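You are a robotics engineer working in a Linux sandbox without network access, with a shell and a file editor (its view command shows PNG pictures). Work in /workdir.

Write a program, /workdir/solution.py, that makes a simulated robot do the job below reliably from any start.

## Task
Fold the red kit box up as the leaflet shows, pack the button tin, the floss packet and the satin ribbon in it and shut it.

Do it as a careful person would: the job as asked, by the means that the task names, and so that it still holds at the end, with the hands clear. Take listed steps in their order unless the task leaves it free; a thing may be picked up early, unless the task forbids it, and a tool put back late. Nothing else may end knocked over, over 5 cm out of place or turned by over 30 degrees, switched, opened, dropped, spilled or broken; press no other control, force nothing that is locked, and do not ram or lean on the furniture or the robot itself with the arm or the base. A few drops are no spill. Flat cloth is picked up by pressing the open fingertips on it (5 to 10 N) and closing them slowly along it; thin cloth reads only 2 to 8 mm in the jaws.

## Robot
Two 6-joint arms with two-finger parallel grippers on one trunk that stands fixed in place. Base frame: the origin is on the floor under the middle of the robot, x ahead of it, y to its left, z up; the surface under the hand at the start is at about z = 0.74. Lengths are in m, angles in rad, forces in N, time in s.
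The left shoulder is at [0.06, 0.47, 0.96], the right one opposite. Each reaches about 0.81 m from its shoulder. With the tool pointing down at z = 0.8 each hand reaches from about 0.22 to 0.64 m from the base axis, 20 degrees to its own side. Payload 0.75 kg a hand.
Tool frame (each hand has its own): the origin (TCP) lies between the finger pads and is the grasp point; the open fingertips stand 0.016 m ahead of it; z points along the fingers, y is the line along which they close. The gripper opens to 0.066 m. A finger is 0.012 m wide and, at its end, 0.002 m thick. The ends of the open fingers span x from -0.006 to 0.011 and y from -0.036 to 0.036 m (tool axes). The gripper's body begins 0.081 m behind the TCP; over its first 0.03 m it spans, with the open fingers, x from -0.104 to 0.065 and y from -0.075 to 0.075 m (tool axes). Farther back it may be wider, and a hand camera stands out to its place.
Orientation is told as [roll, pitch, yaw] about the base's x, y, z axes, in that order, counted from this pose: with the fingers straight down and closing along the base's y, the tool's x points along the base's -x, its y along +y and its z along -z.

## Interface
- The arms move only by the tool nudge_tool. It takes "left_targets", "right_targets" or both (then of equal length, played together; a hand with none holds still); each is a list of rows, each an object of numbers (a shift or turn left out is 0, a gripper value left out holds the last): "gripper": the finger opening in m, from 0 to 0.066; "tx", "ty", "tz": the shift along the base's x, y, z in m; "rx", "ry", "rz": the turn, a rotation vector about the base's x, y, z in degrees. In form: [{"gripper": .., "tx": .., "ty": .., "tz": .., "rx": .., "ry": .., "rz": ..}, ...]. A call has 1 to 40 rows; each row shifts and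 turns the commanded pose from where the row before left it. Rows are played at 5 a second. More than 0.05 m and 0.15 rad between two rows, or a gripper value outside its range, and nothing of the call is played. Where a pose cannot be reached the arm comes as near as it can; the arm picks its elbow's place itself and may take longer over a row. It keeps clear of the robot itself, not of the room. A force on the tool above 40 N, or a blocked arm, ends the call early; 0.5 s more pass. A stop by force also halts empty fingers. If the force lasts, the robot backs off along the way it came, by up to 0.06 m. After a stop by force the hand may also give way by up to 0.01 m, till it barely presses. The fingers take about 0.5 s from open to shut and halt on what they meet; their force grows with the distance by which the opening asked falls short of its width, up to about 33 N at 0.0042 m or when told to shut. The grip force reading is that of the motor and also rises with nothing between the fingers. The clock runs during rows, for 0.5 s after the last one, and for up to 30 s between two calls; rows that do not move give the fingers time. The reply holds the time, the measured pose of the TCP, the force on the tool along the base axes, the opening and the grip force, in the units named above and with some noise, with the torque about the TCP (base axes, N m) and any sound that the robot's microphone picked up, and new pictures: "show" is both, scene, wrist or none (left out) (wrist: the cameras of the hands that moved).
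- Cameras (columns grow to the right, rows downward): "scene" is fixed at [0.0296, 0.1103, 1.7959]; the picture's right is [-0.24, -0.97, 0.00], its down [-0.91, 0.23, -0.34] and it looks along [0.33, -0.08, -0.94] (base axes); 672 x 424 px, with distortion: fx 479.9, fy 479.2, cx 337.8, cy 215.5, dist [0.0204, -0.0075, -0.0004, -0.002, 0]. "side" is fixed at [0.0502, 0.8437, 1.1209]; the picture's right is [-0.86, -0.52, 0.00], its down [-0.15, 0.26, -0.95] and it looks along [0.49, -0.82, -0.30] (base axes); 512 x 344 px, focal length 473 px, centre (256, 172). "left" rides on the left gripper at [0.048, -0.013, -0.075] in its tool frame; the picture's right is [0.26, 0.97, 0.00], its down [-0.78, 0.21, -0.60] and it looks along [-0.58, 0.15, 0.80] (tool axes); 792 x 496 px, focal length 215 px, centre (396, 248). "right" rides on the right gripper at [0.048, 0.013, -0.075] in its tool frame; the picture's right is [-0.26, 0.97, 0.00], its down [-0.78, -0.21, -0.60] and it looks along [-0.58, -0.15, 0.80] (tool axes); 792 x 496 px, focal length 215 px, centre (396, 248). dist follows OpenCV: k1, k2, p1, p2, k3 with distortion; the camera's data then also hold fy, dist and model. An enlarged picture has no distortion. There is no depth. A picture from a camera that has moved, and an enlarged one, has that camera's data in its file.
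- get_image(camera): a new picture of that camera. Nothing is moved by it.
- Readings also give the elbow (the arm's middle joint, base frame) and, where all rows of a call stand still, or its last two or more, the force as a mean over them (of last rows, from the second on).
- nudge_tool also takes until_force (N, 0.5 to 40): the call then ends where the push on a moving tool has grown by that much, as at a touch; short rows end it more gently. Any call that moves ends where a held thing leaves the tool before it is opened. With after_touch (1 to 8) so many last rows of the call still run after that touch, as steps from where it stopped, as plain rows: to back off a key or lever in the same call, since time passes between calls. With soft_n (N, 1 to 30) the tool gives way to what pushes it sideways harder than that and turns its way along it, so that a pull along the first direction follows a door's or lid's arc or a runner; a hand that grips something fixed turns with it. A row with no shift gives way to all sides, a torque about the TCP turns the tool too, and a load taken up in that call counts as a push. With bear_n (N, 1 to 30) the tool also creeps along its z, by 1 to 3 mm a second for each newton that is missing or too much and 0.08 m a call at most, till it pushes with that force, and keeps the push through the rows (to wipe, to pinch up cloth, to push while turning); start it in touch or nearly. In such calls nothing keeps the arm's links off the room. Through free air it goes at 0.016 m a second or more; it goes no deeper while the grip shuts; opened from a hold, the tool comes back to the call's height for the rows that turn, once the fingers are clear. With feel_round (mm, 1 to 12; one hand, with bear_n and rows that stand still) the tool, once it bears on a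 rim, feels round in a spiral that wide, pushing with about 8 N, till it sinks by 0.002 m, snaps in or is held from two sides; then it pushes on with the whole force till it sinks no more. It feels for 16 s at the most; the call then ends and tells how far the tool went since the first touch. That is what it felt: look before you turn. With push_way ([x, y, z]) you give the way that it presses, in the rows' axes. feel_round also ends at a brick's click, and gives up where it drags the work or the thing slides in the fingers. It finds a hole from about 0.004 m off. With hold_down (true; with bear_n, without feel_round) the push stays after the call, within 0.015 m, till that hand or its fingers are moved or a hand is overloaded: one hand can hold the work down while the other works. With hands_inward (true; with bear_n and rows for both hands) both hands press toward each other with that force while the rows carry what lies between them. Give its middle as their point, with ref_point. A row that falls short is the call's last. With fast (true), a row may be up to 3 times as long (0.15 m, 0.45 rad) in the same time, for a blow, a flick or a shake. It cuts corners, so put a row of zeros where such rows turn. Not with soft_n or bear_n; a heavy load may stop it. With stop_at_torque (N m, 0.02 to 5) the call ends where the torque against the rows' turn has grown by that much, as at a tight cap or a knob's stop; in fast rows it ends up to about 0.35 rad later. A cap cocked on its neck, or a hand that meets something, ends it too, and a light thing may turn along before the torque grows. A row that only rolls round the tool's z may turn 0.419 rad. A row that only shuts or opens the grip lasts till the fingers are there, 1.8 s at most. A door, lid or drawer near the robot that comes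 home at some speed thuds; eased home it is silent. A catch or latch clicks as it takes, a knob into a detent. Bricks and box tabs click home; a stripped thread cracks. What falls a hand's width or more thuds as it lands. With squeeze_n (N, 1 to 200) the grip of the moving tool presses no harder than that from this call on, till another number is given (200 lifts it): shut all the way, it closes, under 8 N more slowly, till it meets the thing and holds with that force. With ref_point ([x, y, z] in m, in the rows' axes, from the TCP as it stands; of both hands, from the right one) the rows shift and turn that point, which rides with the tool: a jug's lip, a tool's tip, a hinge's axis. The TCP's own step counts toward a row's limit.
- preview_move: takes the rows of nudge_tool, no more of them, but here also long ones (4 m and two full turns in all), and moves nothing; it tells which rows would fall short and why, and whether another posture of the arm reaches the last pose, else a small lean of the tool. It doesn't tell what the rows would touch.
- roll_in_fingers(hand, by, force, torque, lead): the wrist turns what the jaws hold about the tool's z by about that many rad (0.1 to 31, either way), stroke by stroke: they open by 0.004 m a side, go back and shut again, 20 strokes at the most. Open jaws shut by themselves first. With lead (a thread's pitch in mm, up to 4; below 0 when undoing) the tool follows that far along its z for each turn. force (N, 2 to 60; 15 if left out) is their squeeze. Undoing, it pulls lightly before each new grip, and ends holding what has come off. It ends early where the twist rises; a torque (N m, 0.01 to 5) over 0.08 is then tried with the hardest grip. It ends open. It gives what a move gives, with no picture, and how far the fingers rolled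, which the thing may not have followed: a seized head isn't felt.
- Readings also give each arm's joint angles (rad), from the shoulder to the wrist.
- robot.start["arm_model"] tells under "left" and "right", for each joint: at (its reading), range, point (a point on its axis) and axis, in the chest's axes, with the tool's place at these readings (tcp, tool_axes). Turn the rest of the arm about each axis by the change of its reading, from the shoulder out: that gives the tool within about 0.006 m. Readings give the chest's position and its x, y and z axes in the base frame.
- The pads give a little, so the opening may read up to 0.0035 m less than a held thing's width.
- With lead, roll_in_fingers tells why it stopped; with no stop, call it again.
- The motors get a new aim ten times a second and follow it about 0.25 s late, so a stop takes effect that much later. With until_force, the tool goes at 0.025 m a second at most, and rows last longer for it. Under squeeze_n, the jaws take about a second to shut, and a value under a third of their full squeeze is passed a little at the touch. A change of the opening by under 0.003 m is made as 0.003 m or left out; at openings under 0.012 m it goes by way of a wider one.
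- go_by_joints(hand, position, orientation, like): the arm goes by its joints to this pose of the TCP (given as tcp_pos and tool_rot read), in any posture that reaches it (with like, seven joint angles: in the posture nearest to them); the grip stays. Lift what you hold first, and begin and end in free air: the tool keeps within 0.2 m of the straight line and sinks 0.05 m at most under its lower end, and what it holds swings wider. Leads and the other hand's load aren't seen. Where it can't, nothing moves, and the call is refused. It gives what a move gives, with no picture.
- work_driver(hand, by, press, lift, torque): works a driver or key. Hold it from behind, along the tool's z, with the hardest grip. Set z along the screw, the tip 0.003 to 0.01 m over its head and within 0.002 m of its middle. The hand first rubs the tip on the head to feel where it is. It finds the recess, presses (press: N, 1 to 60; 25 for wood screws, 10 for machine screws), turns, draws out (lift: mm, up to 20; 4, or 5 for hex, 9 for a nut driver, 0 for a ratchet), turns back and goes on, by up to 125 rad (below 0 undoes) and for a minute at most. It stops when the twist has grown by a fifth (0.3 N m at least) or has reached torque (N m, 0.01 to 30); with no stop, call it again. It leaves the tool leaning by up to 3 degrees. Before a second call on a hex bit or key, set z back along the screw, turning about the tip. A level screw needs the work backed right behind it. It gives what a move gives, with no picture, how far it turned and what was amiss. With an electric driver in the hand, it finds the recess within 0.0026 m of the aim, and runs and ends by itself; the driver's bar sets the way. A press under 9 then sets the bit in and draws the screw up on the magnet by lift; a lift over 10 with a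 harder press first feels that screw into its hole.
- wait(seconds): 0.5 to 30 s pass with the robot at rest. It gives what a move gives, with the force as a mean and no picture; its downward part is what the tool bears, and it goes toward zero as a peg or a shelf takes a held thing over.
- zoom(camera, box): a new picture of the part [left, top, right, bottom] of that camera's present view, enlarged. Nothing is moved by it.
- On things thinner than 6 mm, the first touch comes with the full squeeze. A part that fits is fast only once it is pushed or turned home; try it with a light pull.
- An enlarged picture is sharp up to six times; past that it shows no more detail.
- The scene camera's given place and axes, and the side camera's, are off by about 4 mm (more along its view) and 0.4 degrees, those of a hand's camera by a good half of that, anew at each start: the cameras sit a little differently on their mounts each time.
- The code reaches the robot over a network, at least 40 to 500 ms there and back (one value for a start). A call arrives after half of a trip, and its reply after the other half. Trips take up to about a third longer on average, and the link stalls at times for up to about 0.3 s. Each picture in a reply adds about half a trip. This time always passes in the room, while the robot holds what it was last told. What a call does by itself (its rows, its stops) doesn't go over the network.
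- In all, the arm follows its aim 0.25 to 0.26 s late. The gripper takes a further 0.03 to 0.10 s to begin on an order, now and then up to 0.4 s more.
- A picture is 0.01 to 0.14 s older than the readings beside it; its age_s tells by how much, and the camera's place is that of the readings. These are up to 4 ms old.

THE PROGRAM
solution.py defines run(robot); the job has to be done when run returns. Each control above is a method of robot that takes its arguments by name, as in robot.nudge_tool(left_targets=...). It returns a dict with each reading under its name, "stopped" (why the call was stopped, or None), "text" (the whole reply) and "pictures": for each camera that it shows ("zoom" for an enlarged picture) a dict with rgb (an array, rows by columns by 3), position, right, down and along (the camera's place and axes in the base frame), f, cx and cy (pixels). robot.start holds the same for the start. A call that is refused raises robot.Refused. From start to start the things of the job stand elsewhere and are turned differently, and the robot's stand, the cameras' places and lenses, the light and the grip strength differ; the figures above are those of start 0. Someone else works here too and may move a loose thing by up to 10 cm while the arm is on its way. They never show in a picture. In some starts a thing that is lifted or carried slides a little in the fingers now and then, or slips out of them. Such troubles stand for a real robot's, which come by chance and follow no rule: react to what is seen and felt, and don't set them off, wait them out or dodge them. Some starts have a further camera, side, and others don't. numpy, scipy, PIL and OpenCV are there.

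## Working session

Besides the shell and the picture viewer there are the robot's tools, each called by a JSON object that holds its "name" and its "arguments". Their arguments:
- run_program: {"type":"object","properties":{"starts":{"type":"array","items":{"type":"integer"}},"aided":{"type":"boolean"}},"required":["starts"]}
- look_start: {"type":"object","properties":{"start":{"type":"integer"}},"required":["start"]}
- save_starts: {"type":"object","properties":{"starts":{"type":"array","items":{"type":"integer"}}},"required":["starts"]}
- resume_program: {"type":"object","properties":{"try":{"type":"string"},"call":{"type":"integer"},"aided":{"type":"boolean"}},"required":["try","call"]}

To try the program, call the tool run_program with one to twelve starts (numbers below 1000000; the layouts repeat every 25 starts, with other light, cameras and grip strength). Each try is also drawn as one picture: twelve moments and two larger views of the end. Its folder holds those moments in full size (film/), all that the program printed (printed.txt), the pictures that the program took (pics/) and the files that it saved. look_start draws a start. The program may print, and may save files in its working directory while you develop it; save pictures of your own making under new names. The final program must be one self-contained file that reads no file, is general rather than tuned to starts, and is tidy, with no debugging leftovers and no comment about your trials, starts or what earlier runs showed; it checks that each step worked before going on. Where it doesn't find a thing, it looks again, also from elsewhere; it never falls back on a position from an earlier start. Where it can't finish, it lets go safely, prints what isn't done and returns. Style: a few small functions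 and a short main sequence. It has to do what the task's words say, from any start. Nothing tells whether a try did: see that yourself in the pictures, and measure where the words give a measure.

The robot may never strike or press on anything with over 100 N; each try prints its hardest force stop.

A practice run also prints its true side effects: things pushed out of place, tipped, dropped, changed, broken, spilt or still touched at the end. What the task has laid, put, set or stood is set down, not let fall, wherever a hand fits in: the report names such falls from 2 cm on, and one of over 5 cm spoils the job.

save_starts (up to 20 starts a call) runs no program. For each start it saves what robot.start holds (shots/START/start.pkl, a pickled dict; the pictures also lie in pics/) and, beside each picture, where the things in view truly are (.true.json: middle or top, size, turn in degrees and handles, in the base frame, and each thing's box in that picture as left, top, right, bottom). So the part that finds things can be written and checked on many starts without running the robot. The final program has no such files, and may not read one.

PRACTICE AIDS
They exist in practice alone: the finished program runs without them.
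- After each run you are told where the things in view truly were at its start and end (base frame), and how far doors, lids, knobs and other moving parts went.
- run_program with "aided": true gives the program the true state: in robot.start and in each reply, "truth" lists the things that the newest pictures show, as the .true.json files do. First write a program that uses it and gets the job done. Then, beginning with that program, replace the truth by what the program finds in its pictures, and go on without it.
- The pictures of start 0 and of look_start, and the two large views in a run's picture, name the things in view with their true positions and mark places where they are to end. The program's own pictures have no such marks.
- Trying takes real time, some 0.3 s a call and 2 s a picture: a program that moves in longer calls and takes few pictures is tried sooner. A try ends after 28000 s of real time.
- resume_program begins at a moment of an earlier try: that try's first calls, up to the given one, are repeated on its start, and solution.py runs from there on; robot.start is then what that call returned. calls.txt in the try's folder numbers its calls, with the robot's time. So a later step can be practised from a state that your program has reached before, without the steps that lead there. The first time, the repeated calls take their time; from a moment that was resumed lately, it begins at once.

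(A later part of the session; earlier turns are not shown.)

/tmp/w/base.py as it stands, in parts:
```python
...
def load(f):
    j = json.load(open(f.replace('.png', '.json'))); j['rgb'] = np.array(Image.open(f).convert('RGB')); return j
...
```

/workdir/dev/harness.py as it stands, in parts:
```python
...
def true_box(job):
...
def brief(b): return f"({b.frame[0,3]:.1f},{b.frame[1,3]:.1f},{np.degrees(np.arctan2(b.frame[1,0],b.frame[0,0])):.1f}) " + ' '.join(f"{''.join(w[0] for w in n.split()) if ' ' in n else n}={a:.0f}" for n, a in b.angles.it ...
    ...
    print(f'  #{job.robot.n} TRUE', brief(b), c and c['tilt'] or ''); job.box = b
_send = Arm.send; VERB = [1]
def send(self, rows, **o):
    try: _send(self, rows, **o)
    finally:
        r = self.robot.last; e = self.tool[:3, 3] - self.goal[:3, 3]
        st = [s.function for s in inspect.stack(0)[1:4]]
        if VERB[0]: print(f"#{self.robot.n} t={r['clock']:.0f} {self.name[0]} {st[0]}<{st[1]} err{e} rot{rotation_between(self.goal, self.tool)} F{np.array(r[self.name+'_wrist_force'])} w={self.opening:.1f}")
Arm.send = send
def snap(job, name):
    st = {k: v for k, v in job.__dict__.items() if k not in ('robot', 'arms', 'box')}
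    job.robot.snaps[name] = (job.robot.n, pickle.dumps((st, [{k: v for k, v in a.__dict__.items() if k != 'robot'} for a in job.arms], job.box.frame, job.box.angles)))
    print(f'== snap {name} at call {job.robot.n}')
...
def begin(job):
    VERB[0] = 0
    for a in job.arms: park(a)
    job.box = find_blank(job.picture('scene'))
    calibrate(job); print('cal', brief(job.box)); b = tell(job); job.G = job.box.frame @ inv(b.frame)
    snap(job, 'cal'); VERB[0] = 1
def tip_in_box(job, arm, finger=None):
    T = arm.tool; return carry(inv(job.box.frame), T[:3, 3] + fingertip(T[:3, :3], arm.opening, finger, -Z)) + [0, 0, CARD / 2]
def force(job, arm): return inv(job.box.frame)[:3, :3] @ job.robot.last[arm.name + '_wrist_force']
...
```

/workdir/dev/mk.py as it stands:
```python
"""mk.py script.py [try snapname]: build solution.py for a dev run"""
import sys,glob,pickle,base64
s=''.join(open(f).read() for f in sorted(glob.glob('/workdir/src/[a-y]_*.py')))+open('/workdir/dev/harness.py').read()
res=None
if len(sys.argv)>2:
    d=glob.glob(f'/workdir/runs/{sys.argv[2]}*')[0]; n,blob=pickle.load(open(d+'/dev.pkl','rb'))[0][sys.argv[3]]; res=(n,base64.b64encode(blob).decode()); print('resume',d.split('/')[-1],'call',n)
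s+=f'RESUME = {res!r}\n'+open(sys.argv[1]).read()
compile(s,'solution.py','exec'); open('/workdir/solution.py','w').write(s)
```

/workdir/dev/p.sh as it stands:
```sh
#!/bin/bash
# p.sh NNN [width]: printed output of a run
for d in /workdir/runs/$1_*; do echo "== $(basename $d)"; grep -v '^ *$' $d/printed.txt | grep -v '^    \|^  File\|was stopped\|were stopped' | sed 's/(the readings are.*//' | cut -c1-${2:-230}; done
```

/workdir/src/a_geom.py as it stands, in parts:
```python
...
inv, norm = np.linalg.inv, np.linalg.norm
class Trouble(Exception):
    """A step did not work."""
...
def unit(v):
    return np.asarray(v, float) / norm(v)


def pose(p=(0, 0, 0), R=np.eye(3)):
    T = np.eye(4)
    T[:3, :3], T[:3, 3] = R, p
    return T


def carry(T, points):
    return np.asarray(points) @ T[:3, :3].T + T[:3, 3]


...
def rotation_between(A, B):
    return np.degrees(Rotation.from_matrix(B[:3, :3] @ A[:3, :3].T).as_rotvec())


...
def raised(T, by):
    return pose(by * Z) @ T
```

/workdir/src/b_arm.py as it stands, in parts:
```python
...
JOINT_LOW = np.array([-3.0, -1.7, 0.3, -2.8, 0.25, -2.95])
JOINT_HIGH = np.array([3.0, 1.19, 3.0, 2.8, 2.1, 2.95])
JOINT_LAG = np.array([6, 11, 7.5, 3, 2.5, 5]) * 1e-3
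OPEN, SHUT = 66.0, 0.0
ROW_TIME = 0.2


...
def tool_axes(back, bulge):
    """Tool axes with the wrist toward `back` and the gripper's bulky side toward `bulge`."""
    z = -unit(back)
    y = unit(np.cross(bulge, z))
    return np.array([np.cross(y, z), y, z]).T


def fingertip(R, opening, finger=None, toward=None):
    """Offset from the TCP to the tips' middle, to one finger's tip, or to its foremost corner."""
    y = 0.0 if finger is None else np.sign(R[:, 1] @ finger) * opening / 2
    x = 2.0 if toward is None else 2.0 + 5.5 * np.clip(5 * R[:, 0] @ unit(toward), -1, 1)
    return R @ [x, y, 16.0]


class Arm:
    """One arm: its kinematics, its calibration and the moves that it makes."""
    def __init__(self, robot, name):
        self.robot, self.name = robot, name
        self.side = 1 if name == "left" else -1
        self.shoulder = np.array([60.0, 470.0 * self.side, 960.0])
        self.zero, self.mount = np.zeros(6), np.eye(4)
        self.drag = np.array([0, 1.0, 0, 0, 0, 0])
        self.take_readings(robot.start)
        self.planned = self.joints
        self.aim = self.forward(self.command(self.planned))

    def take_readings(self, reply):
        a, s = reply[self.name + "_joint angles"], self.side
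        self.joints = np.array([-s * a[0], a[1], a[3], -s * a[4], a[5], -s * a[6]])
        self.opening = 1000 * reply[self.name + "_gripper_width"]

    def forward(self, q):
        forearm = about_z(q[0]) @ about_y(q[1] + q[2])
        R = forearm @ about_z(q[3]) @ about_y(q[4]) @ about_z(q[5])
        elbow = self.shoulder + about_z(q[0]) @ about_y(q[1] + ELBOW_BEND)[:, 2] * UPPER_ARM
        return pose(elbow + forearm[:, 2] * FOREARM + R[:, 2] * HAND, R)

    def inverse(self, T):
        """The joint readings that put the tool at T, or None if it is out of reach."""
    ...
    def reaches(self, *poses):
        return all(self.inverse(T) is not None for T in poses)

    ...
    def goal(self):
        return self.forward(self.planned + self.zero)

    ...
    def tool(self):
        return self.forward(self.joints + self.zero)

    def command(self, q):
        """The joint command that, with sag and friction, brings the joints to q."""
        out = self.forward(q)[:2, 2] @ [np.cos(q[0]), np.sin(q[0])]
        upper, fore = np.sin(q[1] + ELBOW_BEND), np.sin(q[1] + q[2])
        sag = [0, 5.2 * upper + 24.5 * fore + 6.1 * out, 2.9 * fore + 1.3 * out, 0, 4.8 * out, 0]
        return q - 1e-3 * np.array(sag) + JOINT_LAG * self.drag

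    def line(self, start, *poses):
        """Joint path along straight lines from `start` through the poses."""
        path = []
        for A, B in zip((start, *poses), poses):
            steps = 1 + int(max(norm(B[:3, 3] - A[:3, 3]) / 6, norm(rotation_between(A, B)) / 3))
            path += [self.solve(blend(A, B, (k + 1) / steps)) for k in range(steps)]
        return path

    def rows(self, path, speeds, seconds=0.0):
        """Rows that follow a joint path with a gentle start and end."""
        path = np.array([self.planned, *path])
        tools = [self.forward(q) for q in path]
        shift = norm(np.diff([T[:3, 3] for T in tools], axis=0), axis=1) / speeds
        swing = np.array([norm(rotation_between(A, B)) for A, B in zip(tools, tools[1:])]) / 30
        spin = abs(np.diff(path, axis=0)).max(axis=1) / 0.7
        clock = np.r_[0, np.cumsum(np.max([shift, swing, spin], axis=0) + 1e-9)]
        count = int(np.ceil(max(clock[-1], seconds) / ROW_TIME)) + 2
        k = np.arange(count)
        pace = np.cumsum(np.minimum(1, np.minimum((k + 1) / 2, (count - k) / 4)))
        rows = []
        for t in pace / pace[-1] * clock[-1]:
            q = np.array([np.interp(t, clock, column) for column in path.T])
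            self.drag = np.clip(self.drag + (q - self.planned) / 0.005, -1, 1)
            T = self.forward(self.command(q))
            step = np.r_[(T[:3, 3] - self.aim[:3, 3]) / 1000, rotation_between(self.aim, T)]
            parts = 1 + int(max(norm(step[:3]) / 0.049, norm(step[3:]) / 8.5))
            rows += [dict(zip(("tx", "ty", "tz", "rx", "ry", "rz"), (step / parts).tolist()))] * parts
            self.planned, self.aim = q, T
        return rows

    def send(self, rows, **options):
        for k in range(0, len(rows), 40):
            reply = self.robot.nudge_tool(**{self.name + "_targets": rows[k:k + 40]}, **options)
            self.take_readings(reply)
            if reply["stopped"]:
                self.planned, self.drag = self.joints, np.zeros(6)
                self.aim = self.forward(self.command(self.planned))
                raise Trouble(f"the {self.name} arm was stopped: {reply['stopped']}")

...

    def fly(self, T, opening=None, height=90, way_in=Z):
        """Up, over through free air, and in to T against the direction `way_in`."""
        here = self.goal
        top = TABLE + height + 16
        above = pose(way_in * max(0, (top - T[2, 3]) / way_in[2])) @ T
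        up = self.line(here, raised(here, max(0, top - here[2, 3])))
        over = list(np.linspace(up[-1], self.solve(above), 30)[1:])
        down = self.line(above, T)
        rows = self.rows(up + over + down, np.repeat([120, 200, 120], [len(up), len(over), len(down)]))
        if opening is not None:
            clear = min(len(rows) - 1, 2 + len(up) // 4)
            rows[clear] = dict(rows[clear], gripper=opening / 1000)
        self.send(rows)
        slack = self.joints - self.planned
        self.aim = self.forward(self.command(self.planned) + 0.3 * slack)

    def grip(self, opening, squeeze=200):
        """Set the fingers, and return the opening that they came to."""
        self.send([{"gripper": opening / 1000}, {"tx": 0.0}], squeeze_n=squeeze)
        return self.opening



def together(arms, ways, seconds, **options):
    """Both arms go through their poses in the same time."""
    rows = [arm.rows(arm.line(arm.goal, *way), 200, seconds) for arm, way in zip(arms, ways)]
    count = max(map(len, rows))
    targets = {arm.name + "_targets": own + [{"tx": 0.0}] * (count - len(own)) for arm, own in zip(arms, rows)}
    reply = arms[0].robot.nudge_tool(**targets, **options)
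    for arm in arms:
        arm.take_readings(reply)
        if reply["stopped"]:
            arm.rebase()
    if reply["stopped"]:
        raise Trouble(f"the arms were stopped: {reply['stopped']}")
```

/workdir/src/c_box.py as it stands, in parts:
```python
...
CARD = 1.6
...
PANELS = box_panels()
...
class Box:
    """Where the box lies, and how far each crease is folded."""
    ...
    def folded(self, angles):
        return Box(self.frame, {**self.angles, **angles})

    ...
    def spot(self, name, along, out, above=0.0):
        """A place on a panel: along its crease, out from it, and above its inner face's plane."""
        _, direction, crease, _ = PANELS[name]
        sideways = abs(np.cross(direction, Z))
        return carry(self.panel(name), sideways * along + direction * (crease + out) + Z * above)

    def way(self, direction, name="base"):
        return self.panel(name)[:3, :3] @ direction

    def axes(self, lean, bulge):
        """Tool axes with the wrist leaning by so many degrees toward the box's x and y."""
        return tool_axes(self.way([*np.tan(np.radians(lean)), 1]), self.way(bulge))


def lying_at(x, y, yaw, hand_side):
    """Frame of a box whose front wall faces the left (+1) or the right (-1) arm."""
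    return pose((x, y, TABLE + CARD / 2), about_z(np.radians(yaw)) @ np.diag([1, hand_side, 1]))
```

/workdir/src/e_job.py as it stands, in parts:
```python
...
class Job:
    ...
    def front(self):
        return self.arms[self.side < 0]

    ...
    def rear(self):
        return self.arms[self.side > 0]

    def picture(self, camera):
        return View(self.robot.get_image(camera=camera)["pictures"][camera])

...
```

```bash
cd /workdir && python3 - <<'E'
s=open('src/b_arm.py').read()
s=s.replace('''JOINT_LAG = np.array([6, 11, 7.5, 3, 2.5, 5]) * 1e-3
''','''JOINT_LAG = np.array([6, 11, 7.5, 3, 2.5, 5]) * 1e-3
JOINT_STIFFNESS = np.array([85, 240, 240, 60, 125, 40]) * 1e3
''')
s=s.replace('''        self.drag = np.array([0, 1.0, 0, 0, 0, 0])
''','''        self.drag, self.load = np.array([0, 1.0, 0, 0, 0, 0]), np.zeros(3)
''')
s=s.replace('''        """The joint command that, with sag and friction, brings the joints to q."""
        out = self.forward(q)[:2, 2] @ [np.cos(q[0]), np.sin(q[0])]
''','''        """The joint command that, with sag, friction and the load, brings the joints to q."""
        T = self.forward(q)
        out = T[:2, 2] @ [np.cos(q[0]), np.sin(q[0])]
''')
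s=s.replace('''        return q - 1e-3 * np.array(sag) + JOINT_LAG * self.drag
''','''        levers = np.array([carry(self.forward(q + dq) - T, 16 * Z) for dq in 1e-4 * np.eye(6)]) / 1e-4
        return q - 1e-3 * np.array(sag) + JOINT_LAG * self.drag + levers @ self.load / JOINT_STIFFNESS
''')
old=s[s.index("        rows = []\n        for t in pace"):s.index("    def send(")]
new='''        times = pace / pace[-1] * clock[-1]
        return sum((self.step(np.array([np.interp(t, clock, joint) for joint in path.T])) for t in times), [])

    def step(self, q):
        """The rows that aim the joints at q."""
        self.drag = np.clip(self.drag + (q - self.planned) / 0.005, -1, 1)
        T = self.forward(self.command(q))
        step = np.r_[(T[:3, 3] - self.aim[:3, 3]) / 1000, rotation_between(self.aim, T)]
        parts = 1 + int(max(norm(step[:3]) / 0.049, norm(step[3:]) / 8.5))
        self.planned, self.aim = q, T
        return [dict(zip(("tx", "ty", "tz", "rx", "ry", "rz"), (step / parts).tolist()))] * parts

    def bear(self, load):
        """The rows that make the fingertips push with this force from now on."""
        rows = []
        for self.load in np.linspace(self.load, load, 4)[1:]:
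            rows += self.step(self.planned)
        return rows

    def move(self, *poses, speed=50, seconds=0.0):
        """The rows for straight lines through the poses."""
        return self.rows(self.line(self.goal, *poses), speed, seconds)

'''
s=s.replace(old,new)
old=s[s.index("    def send("):s.index("    def fly(")]
new='''    def send(self, rows, **options):
        play({self: rows}, **options)

    def go(self, *poses, speed=50):
        self.send(self.move(*poses, speed=speed))

'''
s=s.replace(old,new)
s=s[:s.index("\n\ndef together")]+'''

def play(plans, **options):
    """Play each arm's rows, all at the same time."""
    count = max(map(len, plans.values()))
    for k in range(0, count, 40):
        targets = {arm.name + "_targets": (rows + [STILL] * count)[k:min(count, k + 40)] for arm, rows in plans.items()}
        reply = next(iter(plans)).robot.nudge_tool(**targets, **options)
        for arm in plans:
            arm.take_readings(reply)
            if reply["stopped"]:
                arm.planned, arm.drag, arm.load = arm.joints, np.zeros(6), np.zeros(3)
                arm.aim = arm.forward(arm.planned)
        if reply["stopped"]:
            raise Trouble(reply["stopped"])
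'''
s=s.replace('ROW_TIME = 0.2\n','ROW_TIME, STILL = 0.2, {"tx": 0.0}\n').replace('{"tx": 0.0}], squeeze_n','STILL], squeeze_n')
open('src/b_arm.py','w').write(s)
h=open('dev/harness.py').read()
old=h[h.index("_send = Arm.send"):h.index("def snap(")]
new='''_play = play; VERB = [1]
def play(plans, **o):
    try: _play(plans, **o)
    finally:
      for self in plans:
        r = self.robot.last; e = self.tool[:3, 3] - self.goal[:3, 3]
        st = [s.function for s in inspect.stack(0)[1:6] if s.function not in ('send', 'go')]
        if VERB[0]: print(f"#{self.robot.n} t={r['clock']:.0f} {self.name[0]} {st[0]}<{st[1]} err{e} rot{rotation_between(self.goal, self.tool)} F{np.array(r[self.name+'_wrist_force'])} w={self.opening:.1f}")
'''
open('dev/harness.py','w').write(h.replace(old,new))
E
cat > /tmp/w/reach.py <<'E'
import sys,glob,pickle
for f in sorted(glob.glob('/workdir/src/[a-y]_*.py')): exec(compile(open(f).read(),f,'exec'))
np.set_printoptions(precision=2, suppress=True, linewidth=200)
class R: start=pickle.load(open(f'/workdir/shots/0/start.pkl','rb'))
arm=Arm(R,'left'); JOINT_LOW[4]=0
for x0 in (390,420,450):
  for y0 in (-20,50):
    box=Box(lying_at(x0,y0,0,1)); o=[]
    for s in (1,0,-1):
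      for b in (1,-1):
        r=[]
        for tilt in (35,45,55):
            Rr=box.axes((0,tilt),b*X); T=pose(carry(box.frame,(110*s,142 if s else 192,0))-fingertip(Rr,OPEN,Y,-Z),Rr); q=arm.inverse(T)
            r.append('   --   ' if q is None else f'{q[3]:4.1f}/{q[4]:.2f}')
        o.append(f'{s:2d}{"+X" if b>0 else "-X"} '+' '.join(r))
    print(x0,y0,'\n   '+'\n   '.join(' | '.join(o[k:k+2]) for k in (0,2,4)))
E
python3 /tmp/w/reach.py
```

```text
390 -20 
    1+X -0.8/0.78 -1.1/0.80 -1.3/0.88 |  1-X    --    -1.1/0.79 -1.4/0.88
    0+X -1.1/0.58 -1.4/0.69 -1.6/0.86 |  0-X -1.1/0.57 -1.4/0.69 -1.6/0.86
   -1+X -1.5/0.39 -1.9/0.57 -2.1/0.80 | -1-X -1.5/0.39 -1.9/0.57 -2.1/0.80
390 50 
    1+X -0.8/0.79 -1.1/0.85 -1.3/0.96 |  1-X -0.9/0.78 -1.1/0.84 -1.3/0.95
    0+X -1.1/0.63 -1.4/0.77 -1.5/0.93 |  0-X -1.1/0.62 -1.4/0.76 -1.5/0.93
   -1+X -1.6/0.46 -1.9/0.66 -2.0/0.89 | -1-X -1.6/0.46 -1.9/0.66 -2.0/0.89
420 -20 
    1+X -0.7/0.86 -1.0/0.86 -1.3/0.92 |  1-X    --    -1.0/0.85 -1.3/0.92
    0+X -1.0/0.63 -1.3/0.72 -1.5/0.87 |  0-X -1.0/0.62 -1.3/0.72 -1.5/0.87
   -1+X -1.4/0.43 -1.8/0.58 -2.0/0.79 | -1-X -1.4/0.42 -1.8/0.58 -2.0/0.79
420 50 
    1+X -0.8/0.86 -1.0/0.90 -1.2/1.00 |  1-X    --    -1.0/0.90 -1.3/0.99
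    0+X -1.0/0.67 -1.3/0.79 -1.4/0.95 |  0-X -1.1/0.67 -1.3/0.79 -1.4/0.95
   -1+X -1.5/0.49 -1.7/0.66 -1.8/0.88 | -1-X -1.5/0.48 -1.7/0.66 -1.9/0.88
450 -20 
    1+X -0.7/0.96 -0.9/0.93 -1.2/0.97 |  1-X    --       --    -1.2/0.97
    0+X -0.9/0.68 -1.2/0.76 -1.4/0.89 |  0-X -1.0/0.67 -1.2/0.75 -1.5/0.89
   -1+X -1.2/0.47 -1.6/0.59 -1.9/0.79 | -1-X -1.3/0.46 -1.7/0.59 -1.9/0.79
450 50 
    1+X -0.7/0.94 -1.0/0.96 -1.2/1.04 |  1-X    --    -1.0/0.96 -1.2/1.03
    0+X -1.0/0.72 -1.2/0.83 -1.4/0.97 |  0-X -1.0/0.72 -1.2/0.82 -1.4/0.97
   -1+X -1.3/0.52 -1.6/0.68 -1.7/0.87 | -1-X -1.3/0.52 -1.6/0.67 -1.8/0.87
```

```bash
cd /workdir && cat > dev/s6.py <<'E'
look = truth_look
def fingers_down(arm, p):
    for lean in (20, 30, 40):
        R = tool_axes(Z + np.tan(np.radians(lean)) * arm.side * unit([-0.4 * arm.side, 1, 0]), X)
        T = pose(p - fingertip(R, SHUT, toward=-Z), R)
        if arm.reaches(raised(T, 90), T): break
    return T
def slide(job, x, y, N=8, mu=0.4):
    target = lying_at(x, y * job.side, 0, job.side); arms = [job.front, job.rear]
    spots = np.array([[0, 70, CARD / 2], [0, -190, CARD / 2]]); A = carry(job.box.frame, spots); B = carry(target, spots * [1, 1.01, 1])
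    plans = {}
    for arm, a, b in zip(arms, A, B):
        T = fingers_down(arm, a); arm.fly(raised(T, 15), SHUT)
        plans[arm] = arm.move(T, seconds=0.4) + arm.bear(-N * Z) + arm.bear(N * (mu * unit(b - a) - Z)) + arm.move(pose(b - a) @ T, speed=200, seconds=norm(B - A, axis=1).max() / 60)
    play(plans)
    print('slide', N, mu, brief(job.box), '->', x, y * job.side, *[force(job, a) for a in arms], 'err', *[a.tool[:3, 3] - a.goal[:3, 3] for a in arms], job.robot.last['clock'])
    play({arm: arm.bear(0 * Z) + arm.move(raised(arm.goal, 60), speed=100) for arm in arms})
    job.box.frame = target
    look(job, job.front)
def hold(job, x, y, N=22):
    arm, box = job.rear, job.box
    R = box.axes((-8, -24), X); T = pose(carry(box.frame, (x, y, CARD / 2)) - fingertip(R, SHUT, toward=-Z), R)
    if arm.load.any(): arm.send(arm.bear(0 * Z))
    arm.fly(raised(T, 15), SHUT, height=40); arm.send(arm.move(T) + arm.bear(-N * Z))
    print('hold', force(job, arm), arm.tool[:3, 3] - arm.goal[:3, 3])
def wedge(job, end, tilt, N, mu=0.9, depth=25, speed=25):
    arm, box = job.front, job.box; s = 1 if end == 'far' else -1; name = end + ' front ear'
    R = box.axes((0, tilt), X); out = box.way(Y)
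    at = lambda o, h: pose(carry(box.frame, (108 * s, 141.8 + o, h - CARD / 2)) - fingertip(R, OPEN, out, -Z), R)
    o = []
    def note(): o.append(f"{tip_in_box(job, arm, out) - [108 * s, 141.8, 0]}F{force(job, arm)[1:]}")
    arm.fly(at(8, 12), OPEN, height=20)
    arm.send(arm.move(at(8, 1)) + arm.bear(-N * (Z + mu * out)) + arm.move(at(-depth, 1), speed=speed)); note()
    arm.send(arm.bear(0 * Z) + arm.move(at(-depth, 7)))
    note(); job.picture(arm.name); b = true_box(job)[0]
    print(end, tilt, N, speed, *o, '=>', round(b.angles[name]), round(b.angles[end + ' side']), 'moved', carry(inv(box.frame), b.spot(name, 110 * s, 0))[:2] - [110 * s, 82.2])
    arm.go(at(20, 20))
    job.picture(arm.name); job.box = true_box(job)[0]
def script(job):
    begin(job); VERB[0] = 0
    slide(job, 440, 30); slide(job, 400, -10); snap(job, 'slid')
    for end in ('far', 'near'):
        hold(job, 108 if end == 'far' else -108, -55)
        for a in [(55, 12), (55, 6), (47, 12), (47, 6), (40, 12), (55, 18), (47, 18)]:
            try: wedge(job, end, *a)
            except Trouble as e: print(a, e); job.front.go(raised(job.front.goal, 30))
E
python3 dev/mk.py dev/s6.py
```

```text
(no output)
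```

{"name": "run_program", "arguments": {"starts": [0,6,7], "aided": true}}

```text
start 0: the program ran to its end; ended at 153 s after 74 calls; force stops 1, the hardest at 40 N; side effects: none; picture: runs/017_start0/film.png
truly, at the start (base frame, m): red kit box middle [0.405, 0.036, 0.741], turned 175.0 degrees; button tin middle [0.358, 0.318, 0.749], turned 24.0 degrees; red kit box inside top [0.405, 0.035, 0.742], turned 175.0 degrees; floss packet middle [0.544, 0.387, 0.749], turned -134.0 degrees; satin ribbon middle [0.414, -0.467, 0.749], turned -1.0 degrees; red kit box inner wall middle [0.42, 0.202, 0.741], turned to -0.0 degrees (shut 90.0, open 0.0); red kit box wall top middle [0.417, 0.174, 0.741], turned to -0.0 degrees (shut 90.0, open 0.0); red kit box front wall middle [0.415, 0.146, 0.741], turned to -0.0 degrees (shut 90.0, open 0.0); red kit box left front ear middle [0.521, 0.138, 0.741], turned to -0.0 degrees (shut 90.0, open 0.0); red kit box right back ear middle [0.289, -0.064, 0.741], turned to 0.0 degrees (shut 90.0, open 0.0); red kit box back wall middle [0.396, -0.074, 0.741], turned to -0.0 degrees (shut 90.0, open 0.0); red kit box right lid wing middle [0.288, -0.176, 0.741], turned to 0.0 degrees (shut 90.0, open 0.0); red kit box lid middle [0.386, -0.181, 0.741], turned to 0.0 degrees (shut 90.0, open 0.0); red kit box right front ear middle [0.309, 0.156, 0.741], turned to -0.0 degrees (shut 90.0, open 0.0); red kit box right side middle [0.299, 0.045, 0.741], turned to -0.0 degrees (shut 90.0, open 0.0); red kit box left lid wing middle [0.484, -0.193, 0.741], turned to 0.0 degrees (shut 90.0, open 0.0)
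truly, at the end (base frame, m): red kit box middle [0.401, -0.127, 0.741], turned 175.0 degrees; button tin middle [0.358, 0.318, 0.749], turned 24.0 degrees; red kit box inside top [0.4, -0.128, 0.742], turned 175.0 degrees; floss packet middle [0.544, 0.387, 0.749], turned -134.0 degrees; satin ribbon middle [0.408, -0.497, 0.749], turned 11.0 degrees; red kit box left front ear middle [0.516, -0.024, 0.741], turned to 0.1 degrees (shut 90.0, open 0.0); red kit box left side middle [0.507, -0.135, 0.741], turned to -0.0 degrees (shut 90.0, open 0.0); red kit box wall top middle [0.412, 0.012, 0.741], turned to 0.0 degrees (shut 90.0, open 0.0); red kit box inner wall middle [0.414, 0.04, 0.741], turned to 0.0 degrees (shut 90.0, open 0.0); red kit box front wall middle [0.41, -0.016, 0.741], turned to -0.0 degrees (shut 90.0, open 0.0); red kit box left back ear middle [0.498, -0.245, 0.741], turned to 0.1 degrees (shut 90.0, open 0.0); leaflet middle [0.746, 0.0, 0.873], turned -86.0 degrees; red kit box right front ear middle [0.303, -0.007, 0.741], turned to 0.0 degrees (shut 90.0, open 0.0); red kit box back wall middle [0.391, -0.237, 0.741], turned to 0.0 degrees (shut 90.0, open 0.0); red kit box right side middle [0.294, -0.118, 0.741], turned to 0.1 degrees (shut 90.0, open 0.0); red kit box left lid wing middle [0.48, -0.355, 0.741], turned to 0.1 degrees (shut 90.0, open 0.0)
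truly, parts that move: red kit box inner wall turns from 90 (shut) to 0 (open) degrees: -0 at the start, -0 to -0 on the way, 0 at the end; red kit box wall top turns from 90 (shut) to 0 (open) degrees: -0 at the start, -0 to -0 on the way, 0 at the end; red kit box front wall turns from 90 (shut) to 0 (open) degrees: -0 at the start, -0 to -0 on the way, -0 at the end; red kit box left front ear turns from 90 (shut) to 0 (open) degrees: -0 at the start, -0 to 0.1 on the way, 0.1 at the end; red kit box right back ear turns from 90 (shut) to 0 (open) degrees: 0 at the start, 0 to 0 on the way, 0 at the end; red kit box back wall turns from 90 (shut) to 0 (open) degrees: -0 at the start, -0 to -0 on the way, 0 at the end; red kit box right lid wing turns from 90 (shut) to 0 (open) degrees: 0 at the start, 0 to 0.1 on the way, 0.1 at the end; red kit box lid turns from 90 (shut) to 0 (open) degrees: 0 at the start, 0 to 0 on the way, 0 at the end

start 6: the program ran to its end; ended at 144 s after 69 calls; force stops 1, the hardest at 40 N; side effects: none; picture: runs/017_start6/film.png
truly, at the start (base frame, m): red kit box middle [0.443, -0.066, 0.741], turned 5.0 degrees; button tin middle [0.654, 0.322, 0.749], turned 73.0 degrees; red kit box inside top [0.443, -0.065, 0.742], turned 5.0 degrees; floss packet middle [0.349, 0.343, 0.749], turned 29.0 degrees; satin ribbon middle [0.47, -0.402, 0.749], turned 156.0 degrees; red kit box lid middle [0.424, 0.151, 0.741], turned to 0.0 degrees (shut 90.0, open 0.0); red kit box left front ear middle [0.346, -0.186, 0.741], turned to -0.0 degrees (shut 90.0, open 0.0); red kit box left lid wing middle [0.326, 0.146, 0.741], turned to 0.0 degrees (shut 90.0, open 0.0); red kit box front wall middle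 [0.452, -0.177, 0.741], turned to -0.0 degrees (shut 90.0, open 0.0); red kit box lid flap middle [0.415, 0.253, 0.741], turned to 0.0 degrees (shut 90.0, open 0.0); red kit box wall top middle [0.454, -0.205, 0.741], turned to -0.0 degrees (shut 90.0, open 0.0); red kit box inner wall middle [0.457, -0.233, 0.741], turned to -0.0 degrees (shut 90.0, open 0.0); red kit box left side middle [0.336, -0.075, 0.741], turned to -0.0 degrees (shut 90.0, open 0.0); red kit box back wall middle [0.433, 0.044, 0.741], turned to -0.0 degrees (shut 90.0, open 0.0); red kit box right lid wing middle [0.522, 0.163, 0.741], turned to 0.0 degrees (shut 90.0, open 0.0); red kit box left back ear middle [0.327, 0.034, 0.741], turned to 0.0 degrees (shut 90.0, open 0.0)
truly, at the end (base frame, m): red kit box middle [0.405, 0.133, 0.741], turned 7.0 degrees; button tin middle [0.654, 0.322, 0.749], turned 73.0 degrees; red kit box inside top [0.405, 0.134, 0.742], turned 7.0 degrees; floss packet middle [0.272, 0.449, 0.749], turned 63.0 degrees; satin ribbon middle [0.47, -0.402, 0.749], turned 156.0 degrees; red kit box right front ear middle [0.526, 0.036, 0.741], turned to 0.7 degrees (shut 90.0, open 0.0); red kit box right side middle [0.512, 0.147, 0.741], turned to -0.0 degrees (shut 90.0, open 0.0); red kit box front wall middle [0.42, 0.023, 0.741], turned to 0.0 degrees (shut 90.0, open 0.0); red kit box wall top middle [0.423, -0.005, 0.741], turned to -0.0 degrees (shut 90.0, open 0.0); red kit box inner wall middle [0.427, -0.033, 0.741], turned to -0.0 degrees (shut 90.0, open 0.0); red kit box right back ear middle [0.497, 0.256, 0.741], turned to 0.1 degrees (shut 90.0, open 0.0); red kit box left front ear middle [0.314, 0.009, 0.741], turned to 0.0 degrees (shut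 90.0, open 0.0); red kit box back wall middle [0.391, 0.243, 0.741], turned to -0.0 degrees (shut 90.0, open 0.0); leaflet middle [0.816, -0.059, 0.873], turned -85.0 degrees; red kit box left side middle [0.299, 0.119, 0.741], turned to 0.0 degrees (shut 90.0, open 0.0); red kit box left back ear middle [0.286, 0.228, 0.741], turned to 0.0 degrees (shut 90.0, open 0.0)
truly, parts that move: red kit box lid turns from 90 (shut) to 0 (open) degrees: 0 at the start, 0 to 0 on the way, -0 at the end; red kit box left front ear turns from 90 (shut) to 0 (open) degrees: -0 at the start, -0 to -0 on the way, 0 at the end; red kit box left lid wing turns from 90 (shut) to 0 (open) degrees: 0 at the start, 0 to 0.1 on the way, 0.1 at the end; red kit box front wall turns from 90 (shut) to 0 (open) degrees: -0 at the start, -0 to -0 on the way, 0 at the end; red kit box lid flap turns from 90 (shut) to 0 (open) degrees: 0 at the start, 0 to 0.3 on the way, 0.3 at the end; red kit box wall top turns from 90 (shut) to 0 (open) degrees: -0 at the start, -0 to -0 on the way, -0 at the end; red kit box inner wall turns from 90 (shut) to 0 (open) degrees: -0 at the start, -0 to -0 on the way, -0 at the end; red kit box left side turns from 90 (shut) to 0 (open) degrees: -0 at the start, -0 to -0 on the way, 0 at the end

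start 7: the program ran to its end; ended at 187 s after 78 calls; force stops 0; side effects: none; picture: runs/017_start7/film.png
truly, at the start (base frame, m): red kit box middle [0.459, 0.079, 0.741], turned -176.0 degrees; button tin middle [0.623, 0.314, 0.749], turned -178.0 degrees; red kit box inside top [0.459, 0.078, 0.742], turned -176.0 degrees; floss packet middle [0.489, 0.352, 0.749], turned -9.0 degrees; satin ribbon middle [0.565, -0.452, 0.749], turned 145.0 degrees; red kit box right back ear middle [0.361, -0.038, 0.741], turned to 0.0 degrees (shut 90.0, open 0.0); red kit box right lid wing middle [0.378, -0.149, 0.741], turned to 0.0 degrees (shut 90.0, open 0.0); red kit box right front ear middle [0.344, 0.182, 0.741], turned to -0.0 degrees (shut 90.0, open 0.0); red kit box back wall middle [0.467, -0.031, 0.741], turned to -0.0 degrees (shut 90.0, open 0.0); red kit box lid middle [0.475, -0.138, 0.741], turned to 0.0 degrees (shut 90.0, open 0.0); red kit box wall top middle [0.448, 0.218, 0.741], turned to -0.0 degrees (shut 90.0, open 0.0); red kit box front wall middle [0.45, 0.19, 0.741], turned to -0.0 degrees (shut 90.0, open 0.0); red kit box inner wall middle [0.446, 0.246, 0.741], turned to -0.0 degrees (shut 90.0, open 0.0); red kit box right side middle [0.352, 0.071, 0.741], turned to -0.0 degrees (shut 90.0, open 0.0); red kit box lid flap middle [0.483, -0.24, 0.741], turned to 0.0 degrees (shut 90.0, open 0.0); red kit box left lid wing middle [0.573, -0.134, 0.741], turned to 0.0 degrees (shut 90.0, open 0.0)
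truly, at the end (base frame, m): red kit box middle [0.427, -0.001, 0.741], turned 177.0 degrees; button tin middle [0.623, 0.314, 0.749], turned -178.0 degrees; red kit box inside top [0.427, -0.002, 0.742], turned 177.0 degrees; floss packet middle [0.489, 0.352, 0.749], turned -9.0 degrees; satin ribbon middle [0.565, -0.452, 0.749], turned 145.0 degrees; red kit box left side middle [0.534, -0.006, 0.741], turned to -0.0 degrees (shut 90.0, open 0.0); red kit box left front ear middle [0.539, 0.105, 0.741], turned to 0.0 degrees (shut 90.0, open 0.0); red kit box left back ear middle [0.528, -0.116, 0.741], turned to 0.2 degrees (shut 90.0, open 0.0); red kit box wall top middle [0.434, 0.138, 0.741], turned to 0.0 degrees (shut 90.0, open 0.0); red kit box inner wall middle [0.435, 0.166, 0.741], turned to -0.0 degrees (shut 90.0, open 0.0); red kit box front wall middle [0.432, 0.109, 0.741], turned to 0.0 degrees (shut 90.0, open 0.0); red kit box back wall middle [0.421, -0.112, 0.741], turned to -0.0 degrees (shut 90.0, open 0.0); red kit box left lid wing middle [0.514, -0.227, 0.741], turned to 0.1 degrees (shut 90.0, open 0.0); red kit box lid middle [0.416, -0.219, 0.741], turned to 0.0 degrees (shut 90.0, open 0.0); red kit box right front ear middle [0.326, 0.115, 0.741], turned to 0.0 degrees (shut 90.0, open 0.0); leaflet middle [0.778, -0.023, 0.873], turned -82.0 degrees
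truly, parts that move: red kit box right back ear turns from 90 (shut) to 0 (open) degrees: 0 at the start, 0 to 0 on the way, 0 at the end; red kit box right lid wing turns from 90 (shut) to 0 (open) degrees: 0 at the start, 0 to 0.1 on the way, 0.1 at the end; red kit box right front ear turns from 90 (shut) to 0 (open) degrees: -0 at the start, -0 to -0 on the way, 0 at the end; red kit box back wall turns from 90 (shut) to 0 (open) degrees: -0 at the start, -0 to -0 on the way, -0 at the end; red kit box lid turns from 90 (shut) to 0 (open) degrees: 0 at the start, 0 to 0 on the way, 0 at the end; red kit box wall top turns from 90 (shut) to 0 (open) degrees: -0 at the start, -0 to -0 on the way, 0 at the end; red kit box front wall turns from 90 (shut) to 0 (open) degrees: -0 at the start, -0 to -0 on the way, 0 at the end; red kit box inner wall turns from 90 (shut) to 0 (open) degrees: -0 at the start, -0 to -0 on the way, -0 at the end
```

```bash
cd /workdir && dev/p.sh 017
```

```text
== 017_start0
cal (401.0,38.0,-4.6) 
  #26 TRUE (405.0,35.9,-4.9)  
== snap cal at call 26
slide 8 0.4 (401.0,38.0,-4.6)  -> 440 30 [-10.4   4.9  12.5] [-11.5  -4.4  17.1] err [ 3.2  2.1 -0.3] [-3.6  4.3  1.4] 72.7
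  #31 TRUE (440.9,32.9,-2.0)  
slide 8 0.4 (440.9,32.9,-2.0)  -> 400 -10 [5.1 3.4 8.6] [6.3 6.  6. ] err [4.2 3.3 0.5] [2.3 0.2 1.6] 83.8
  #36 TRUE (409.2,-5.4,-0.5)  
== snap slid at call 36
hold [-3.4 -2.7 24.8] [2.1 2.8 1.7]
  #40 !! stopped in row 16 (left hand): the force on the tool passed its limit at 40 N 
(55, 12) stopped in row 16 (left hand): the force on the tool passed its limit at 40 N 
far 55 6 25 [-11.4 -38.9   2.5]F[4.1 4.6] [ -0.6 -31.4  13.4]F[-2.2 -4.5] => 0 0 moved [ -0.6 -39.1]
far 47 12 25 [-14.7 -43.    3. ]F[ 7.6 12. ] [  0.2 -28.9  10.4]F[-3.2 -5.6] => 0 0 moved [4.4 0.6]
far 47 6 25 [ -6.1 -34.6   4.1]F[7.2 7.5] [ -1.5 -29.9   8.4]F[-3.2 -7. ] => 0 0 moved [-0.9 -2.8]
far 40 12 25 [-11.3 -39.    2.8]F[ 8.7 11.5] [ -3.7 -28.5   4.3]F[-1.7 -5.1] => 0 0 moved [ -6.  -37.9]
far 55 18 25 [-13.2 -34.9   1.3]F[20.5 23.9] [ -1.2 -27.7   5.4]F[-5.9 -7.1] => 0 0 moved [ -1.9 -47.6]
(47, 18) the left hand can't reach [515. -27. 776.]
Traceback (most recent call last):
<run_path>.Trouble: the right hand can't reach [ 288. -178.  796.]
== 017_start6
cal (444.8,-68.1,4.5) 
  #26 TRUE (442.9,-66.1,4.9)  
== snap cal at call 26
slide 8 0.4 (444.8,-68.1,4.5)  -> 440 -30 [-2.9  6.8  9.5] [2.4 7.3 4.7] err [ 1.1 -3.1  0.3] [-1.3 -1.6  0.8] 71.8
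  #31 TRUE (445.2,-33.6,1.1)  
slide 8 0.4 (445.2,-33.6,1.1)  -> 400 10 [6.8 0.  4.3] [6.3 4.5 6.4] err [ 1.9 -4.4  0.6] [2.9 1.2 0. ] 82.9
  #36 TRUE (408.3,7.6,-0.3)  
== snap slid at call 36
hold [ 0.4  0.1 22.5] [ 1.1 -2.1  0.9]
  #40 !! stopped in row 16 (right hand): the force on the tool passed its limit at 40 N 
(55, 12) stopped in row 16 (right hand): the force on the tool passed its limit at 40 N 
far 55 6 25 [  8.4 -12.9   2.4]F[12.8  6.5] [  9.5 -15.9  10.7]F[ 1.1 -5.1] => 7 0 moved [ 12.6 -15.6]
far 47 12 25 [-22.7 -53.3   2.6]F[3.8 9.1] [  0.1 -31.6  12.3]F[-5.6 -5.7] => 1 0 moved [ -2.4 -53.8]
far 47 6 25 [ -9.5 -36.6   2.3]F[5.5 6.5] [ -1.8 -30.4   6.4]F[-4.8 -6.3] => 1 0 moved [  7.9 -37.9]
(40, 12) the right hand can't reach [532.  -2. 774.]
far 55 18 25 [-17.8 -33.1   1.3]F[7.3 4.5] [32.7 -0.3 34.6]F[-7.3 -6.2] => 1 0 moved [  1.1 -34.6]
(47, 18) the right hand can't reach [535.   6. 787.]
Traceback (most recent call last):
<run_path>.Trouble: the left hand can't reach [297. 180. 796.]
== 017_start7
cal (456.7,75.2,3.1) 
  #26 TRUE (458.9,79.4,4.4)  
== snap cal at call 26
slide 8 0.4 (456.7,75.2,3.1)  -> 440 30 [-3.3  8.7 13.3] [6.3 7.  5.2] err [6.6 4.3 0.6] [2.5 1.3 1.7] 83.5
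  #31 TRUE (445.9,34.6,-0.1)  
slide 8 0.4 (445.9,34.6,-0.1)  -> 400 -10 [2.8 3.4 6.1] [5.6 4.5 5. ] err [1.7 2.4 1.1] [2.2 0.7 1.8] 96.4
  #36 TRUE (408.1,-3.0,-0.1)  
== snap slid at call 36
hold [ 0.4 -0.4 23. ] [0.8 3.  1.1]
far 55 12 25 [16.5 -5.   1.3]F[20.5 19.5] [12.9 -5.5  1.1]F[ 3.8 -5. ] => 1 0 moved [ 4.7 -4.6]
far 55 6 25 [16.5 -1.7  1.2]F[17.4 12.7] [16.1 -2.2  1.3]F[ 4.3 -5.8] => 1 0 moved [ 2.  -1.2]
far 47 12 25 [15.5 -2.5  1.7]F[20.6 19. ] [15.6 -2.1  1.5]F[ 3.2 -5. ] => 1 0 moved [ 3.1 -1.5]
far 47 6 25 [15.  -1.4  1.6]F[16.8 14. ] [14.6 -1.6  0.8]F[ 3.3 -5.9] => 1 0 moved [ 1.5 -0.7]
far 40 12 25 [14.9 -1.6  0.7]F[20.2 17.4] [13.7 -1.5  2.5]F[ 2.1 -6.2] => 2 0 moved [ 2.7 -1.2]
  #70 !! stopped in row 15 (left hand): the arm was blocked (hand on something outside); the commanded pose is now the measured one 
(55, 18) stopped in row 15 (left hand): the arm was blocked (hand on something outside); the commanded pose is now the measured one
far 47 18 25 [-23.7 -54.5   2.6]F[10.1 16. ] [ -0.8 -29.   14.9]F[-2.3 -5.1] => 0 0 moved [6.1 0.2]
Traceback (most recent call last):
<run_path>.Trouble: the right hand can't reach [314. -59. 781.]
```

```bash
cd /workdir && python3 - <<'E'
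s=open('dev/s6.py').read()
head=s[:s.index('def wedge')]
open('dev/common.py','w').write(head)
m=open('dev/mk.py').read().replace("+open(sys.argv[1]).read()","+open(sys.argv[1]).read().replace('#COMMON',open('/workdir/dev/common.py').read())")
open('dev/mk.py','w').write(m)
E
cat > dev/s7.py <<'E'
#COMMON
def hold2(job, x, y, N=22):
    arm, box = job.rear, job.box
    R = box.axes((-8, -28), X if job.side > 0 else X); T = pose(carry(box.frame, (x, y, CARD / 2)) - fingertip(R, SHUT, toward=-Z), R)
    if arm.load.any(): arm.send(arm.bear(0 * Z))
    arm.fly(raised(T, 15), SHUT, height=40); arm.send(arm.move(T) + arm.bear(-N * Z))
def trial(job, name, lean, N, P, speed, top=19, along=40, over=2):
    arm, box = job.front, job.box; out = box.way(PANELS[name][1]); s = PANELS[name][1][0]
    R = box.axes((s * lean[0], lean[1]), Y); off = fingertip(R, OPEN, out, -Z)
    at = lambda r, a, h=0: pose(box.folded({name: a}).spot(name, along, r, h - CARD / 2) - off, R)
    o = []
    def note():
        p = tip_in_box(job, arm, out); x = s * p[0] - 81
        o.append(f"r{np.hypot(x, p[2]):.1f} z{p[2]:.1f} y{p[1]-along:.0f} F{force(job, arm)[[0,2]]*[s,1]}")
    if not arm.reaches(at(60, 0, 12), at(50, top)): print(name, lean, 'unreachable'); return
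    arm.fly(at(59, 0, 12), OPEN, height=20)
    arm.send(arm.move(at(59, 0, 0.5)) + arm.bear(-N * (Z + 0.9 * out)) + arm.move(at(52 - over, 0, 0.5), speed=15)); note()
    arm.send(arm.bear(-P * out)[:3] + arm.move(*[at(52 - over, a, 0.5) for a in np.linspace(0, top, 4)[1:]], speed=speed)); note()
    job.picture(arm.name); b = true_box(job)[0]
    print(name[0], lean, 'N', N, 'P', P, 'v', speed, '|', *o, '=>', round(b.angles[name]), 'moved', carry(inv(box.frame), b.spot(name, along, 0))[:2] - [81 * s, along])
    arm.send(arm.bear(0 * Z) + arm.move(at(70, 15)))
    job.picture(arm.name); job.box = true_box(job)[0]; a = job.box.angles[name]; job.box.angles[name] = 0
    if a > 1.0: print('rest', a); raise StopIteration
def script(job):
    rng = np.random.default_rng(int(job.robot.start['pictures']['scene']['rgb'].sum()))
    begin(job); VERB[0] = 0
    for name, x, y, leans in (('far side', 375, 120, [(0, 0), (10, 0), (20, 0), (10, 20), (25, 20)]), ('near side', 450, 20, [(0, 0), (10, 0), (20, 0), (10, 20), (20, 25)])):
        if job.rear.load.any(): job.rear.send(job.rear.bear(0 * Z))
        slide(job, x, y); snap(job, name[:3])
        try:
            for k in range(10):
                if k % 4 == 0: hold2(job, 0, 0)
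                try: trial(job, name, leans[k % 5], int(rng.choice([5, 10])), int(rng.choice([4, 8])), int(rng.choice([25, 100])), along=10)
                except Trouble as e: print(e); job.front.go(raised(job.front.goal, 30))
        except StopIteration: pass
E
python3 dev/mk.py dev/s7.py
```

```text
(no output)
```

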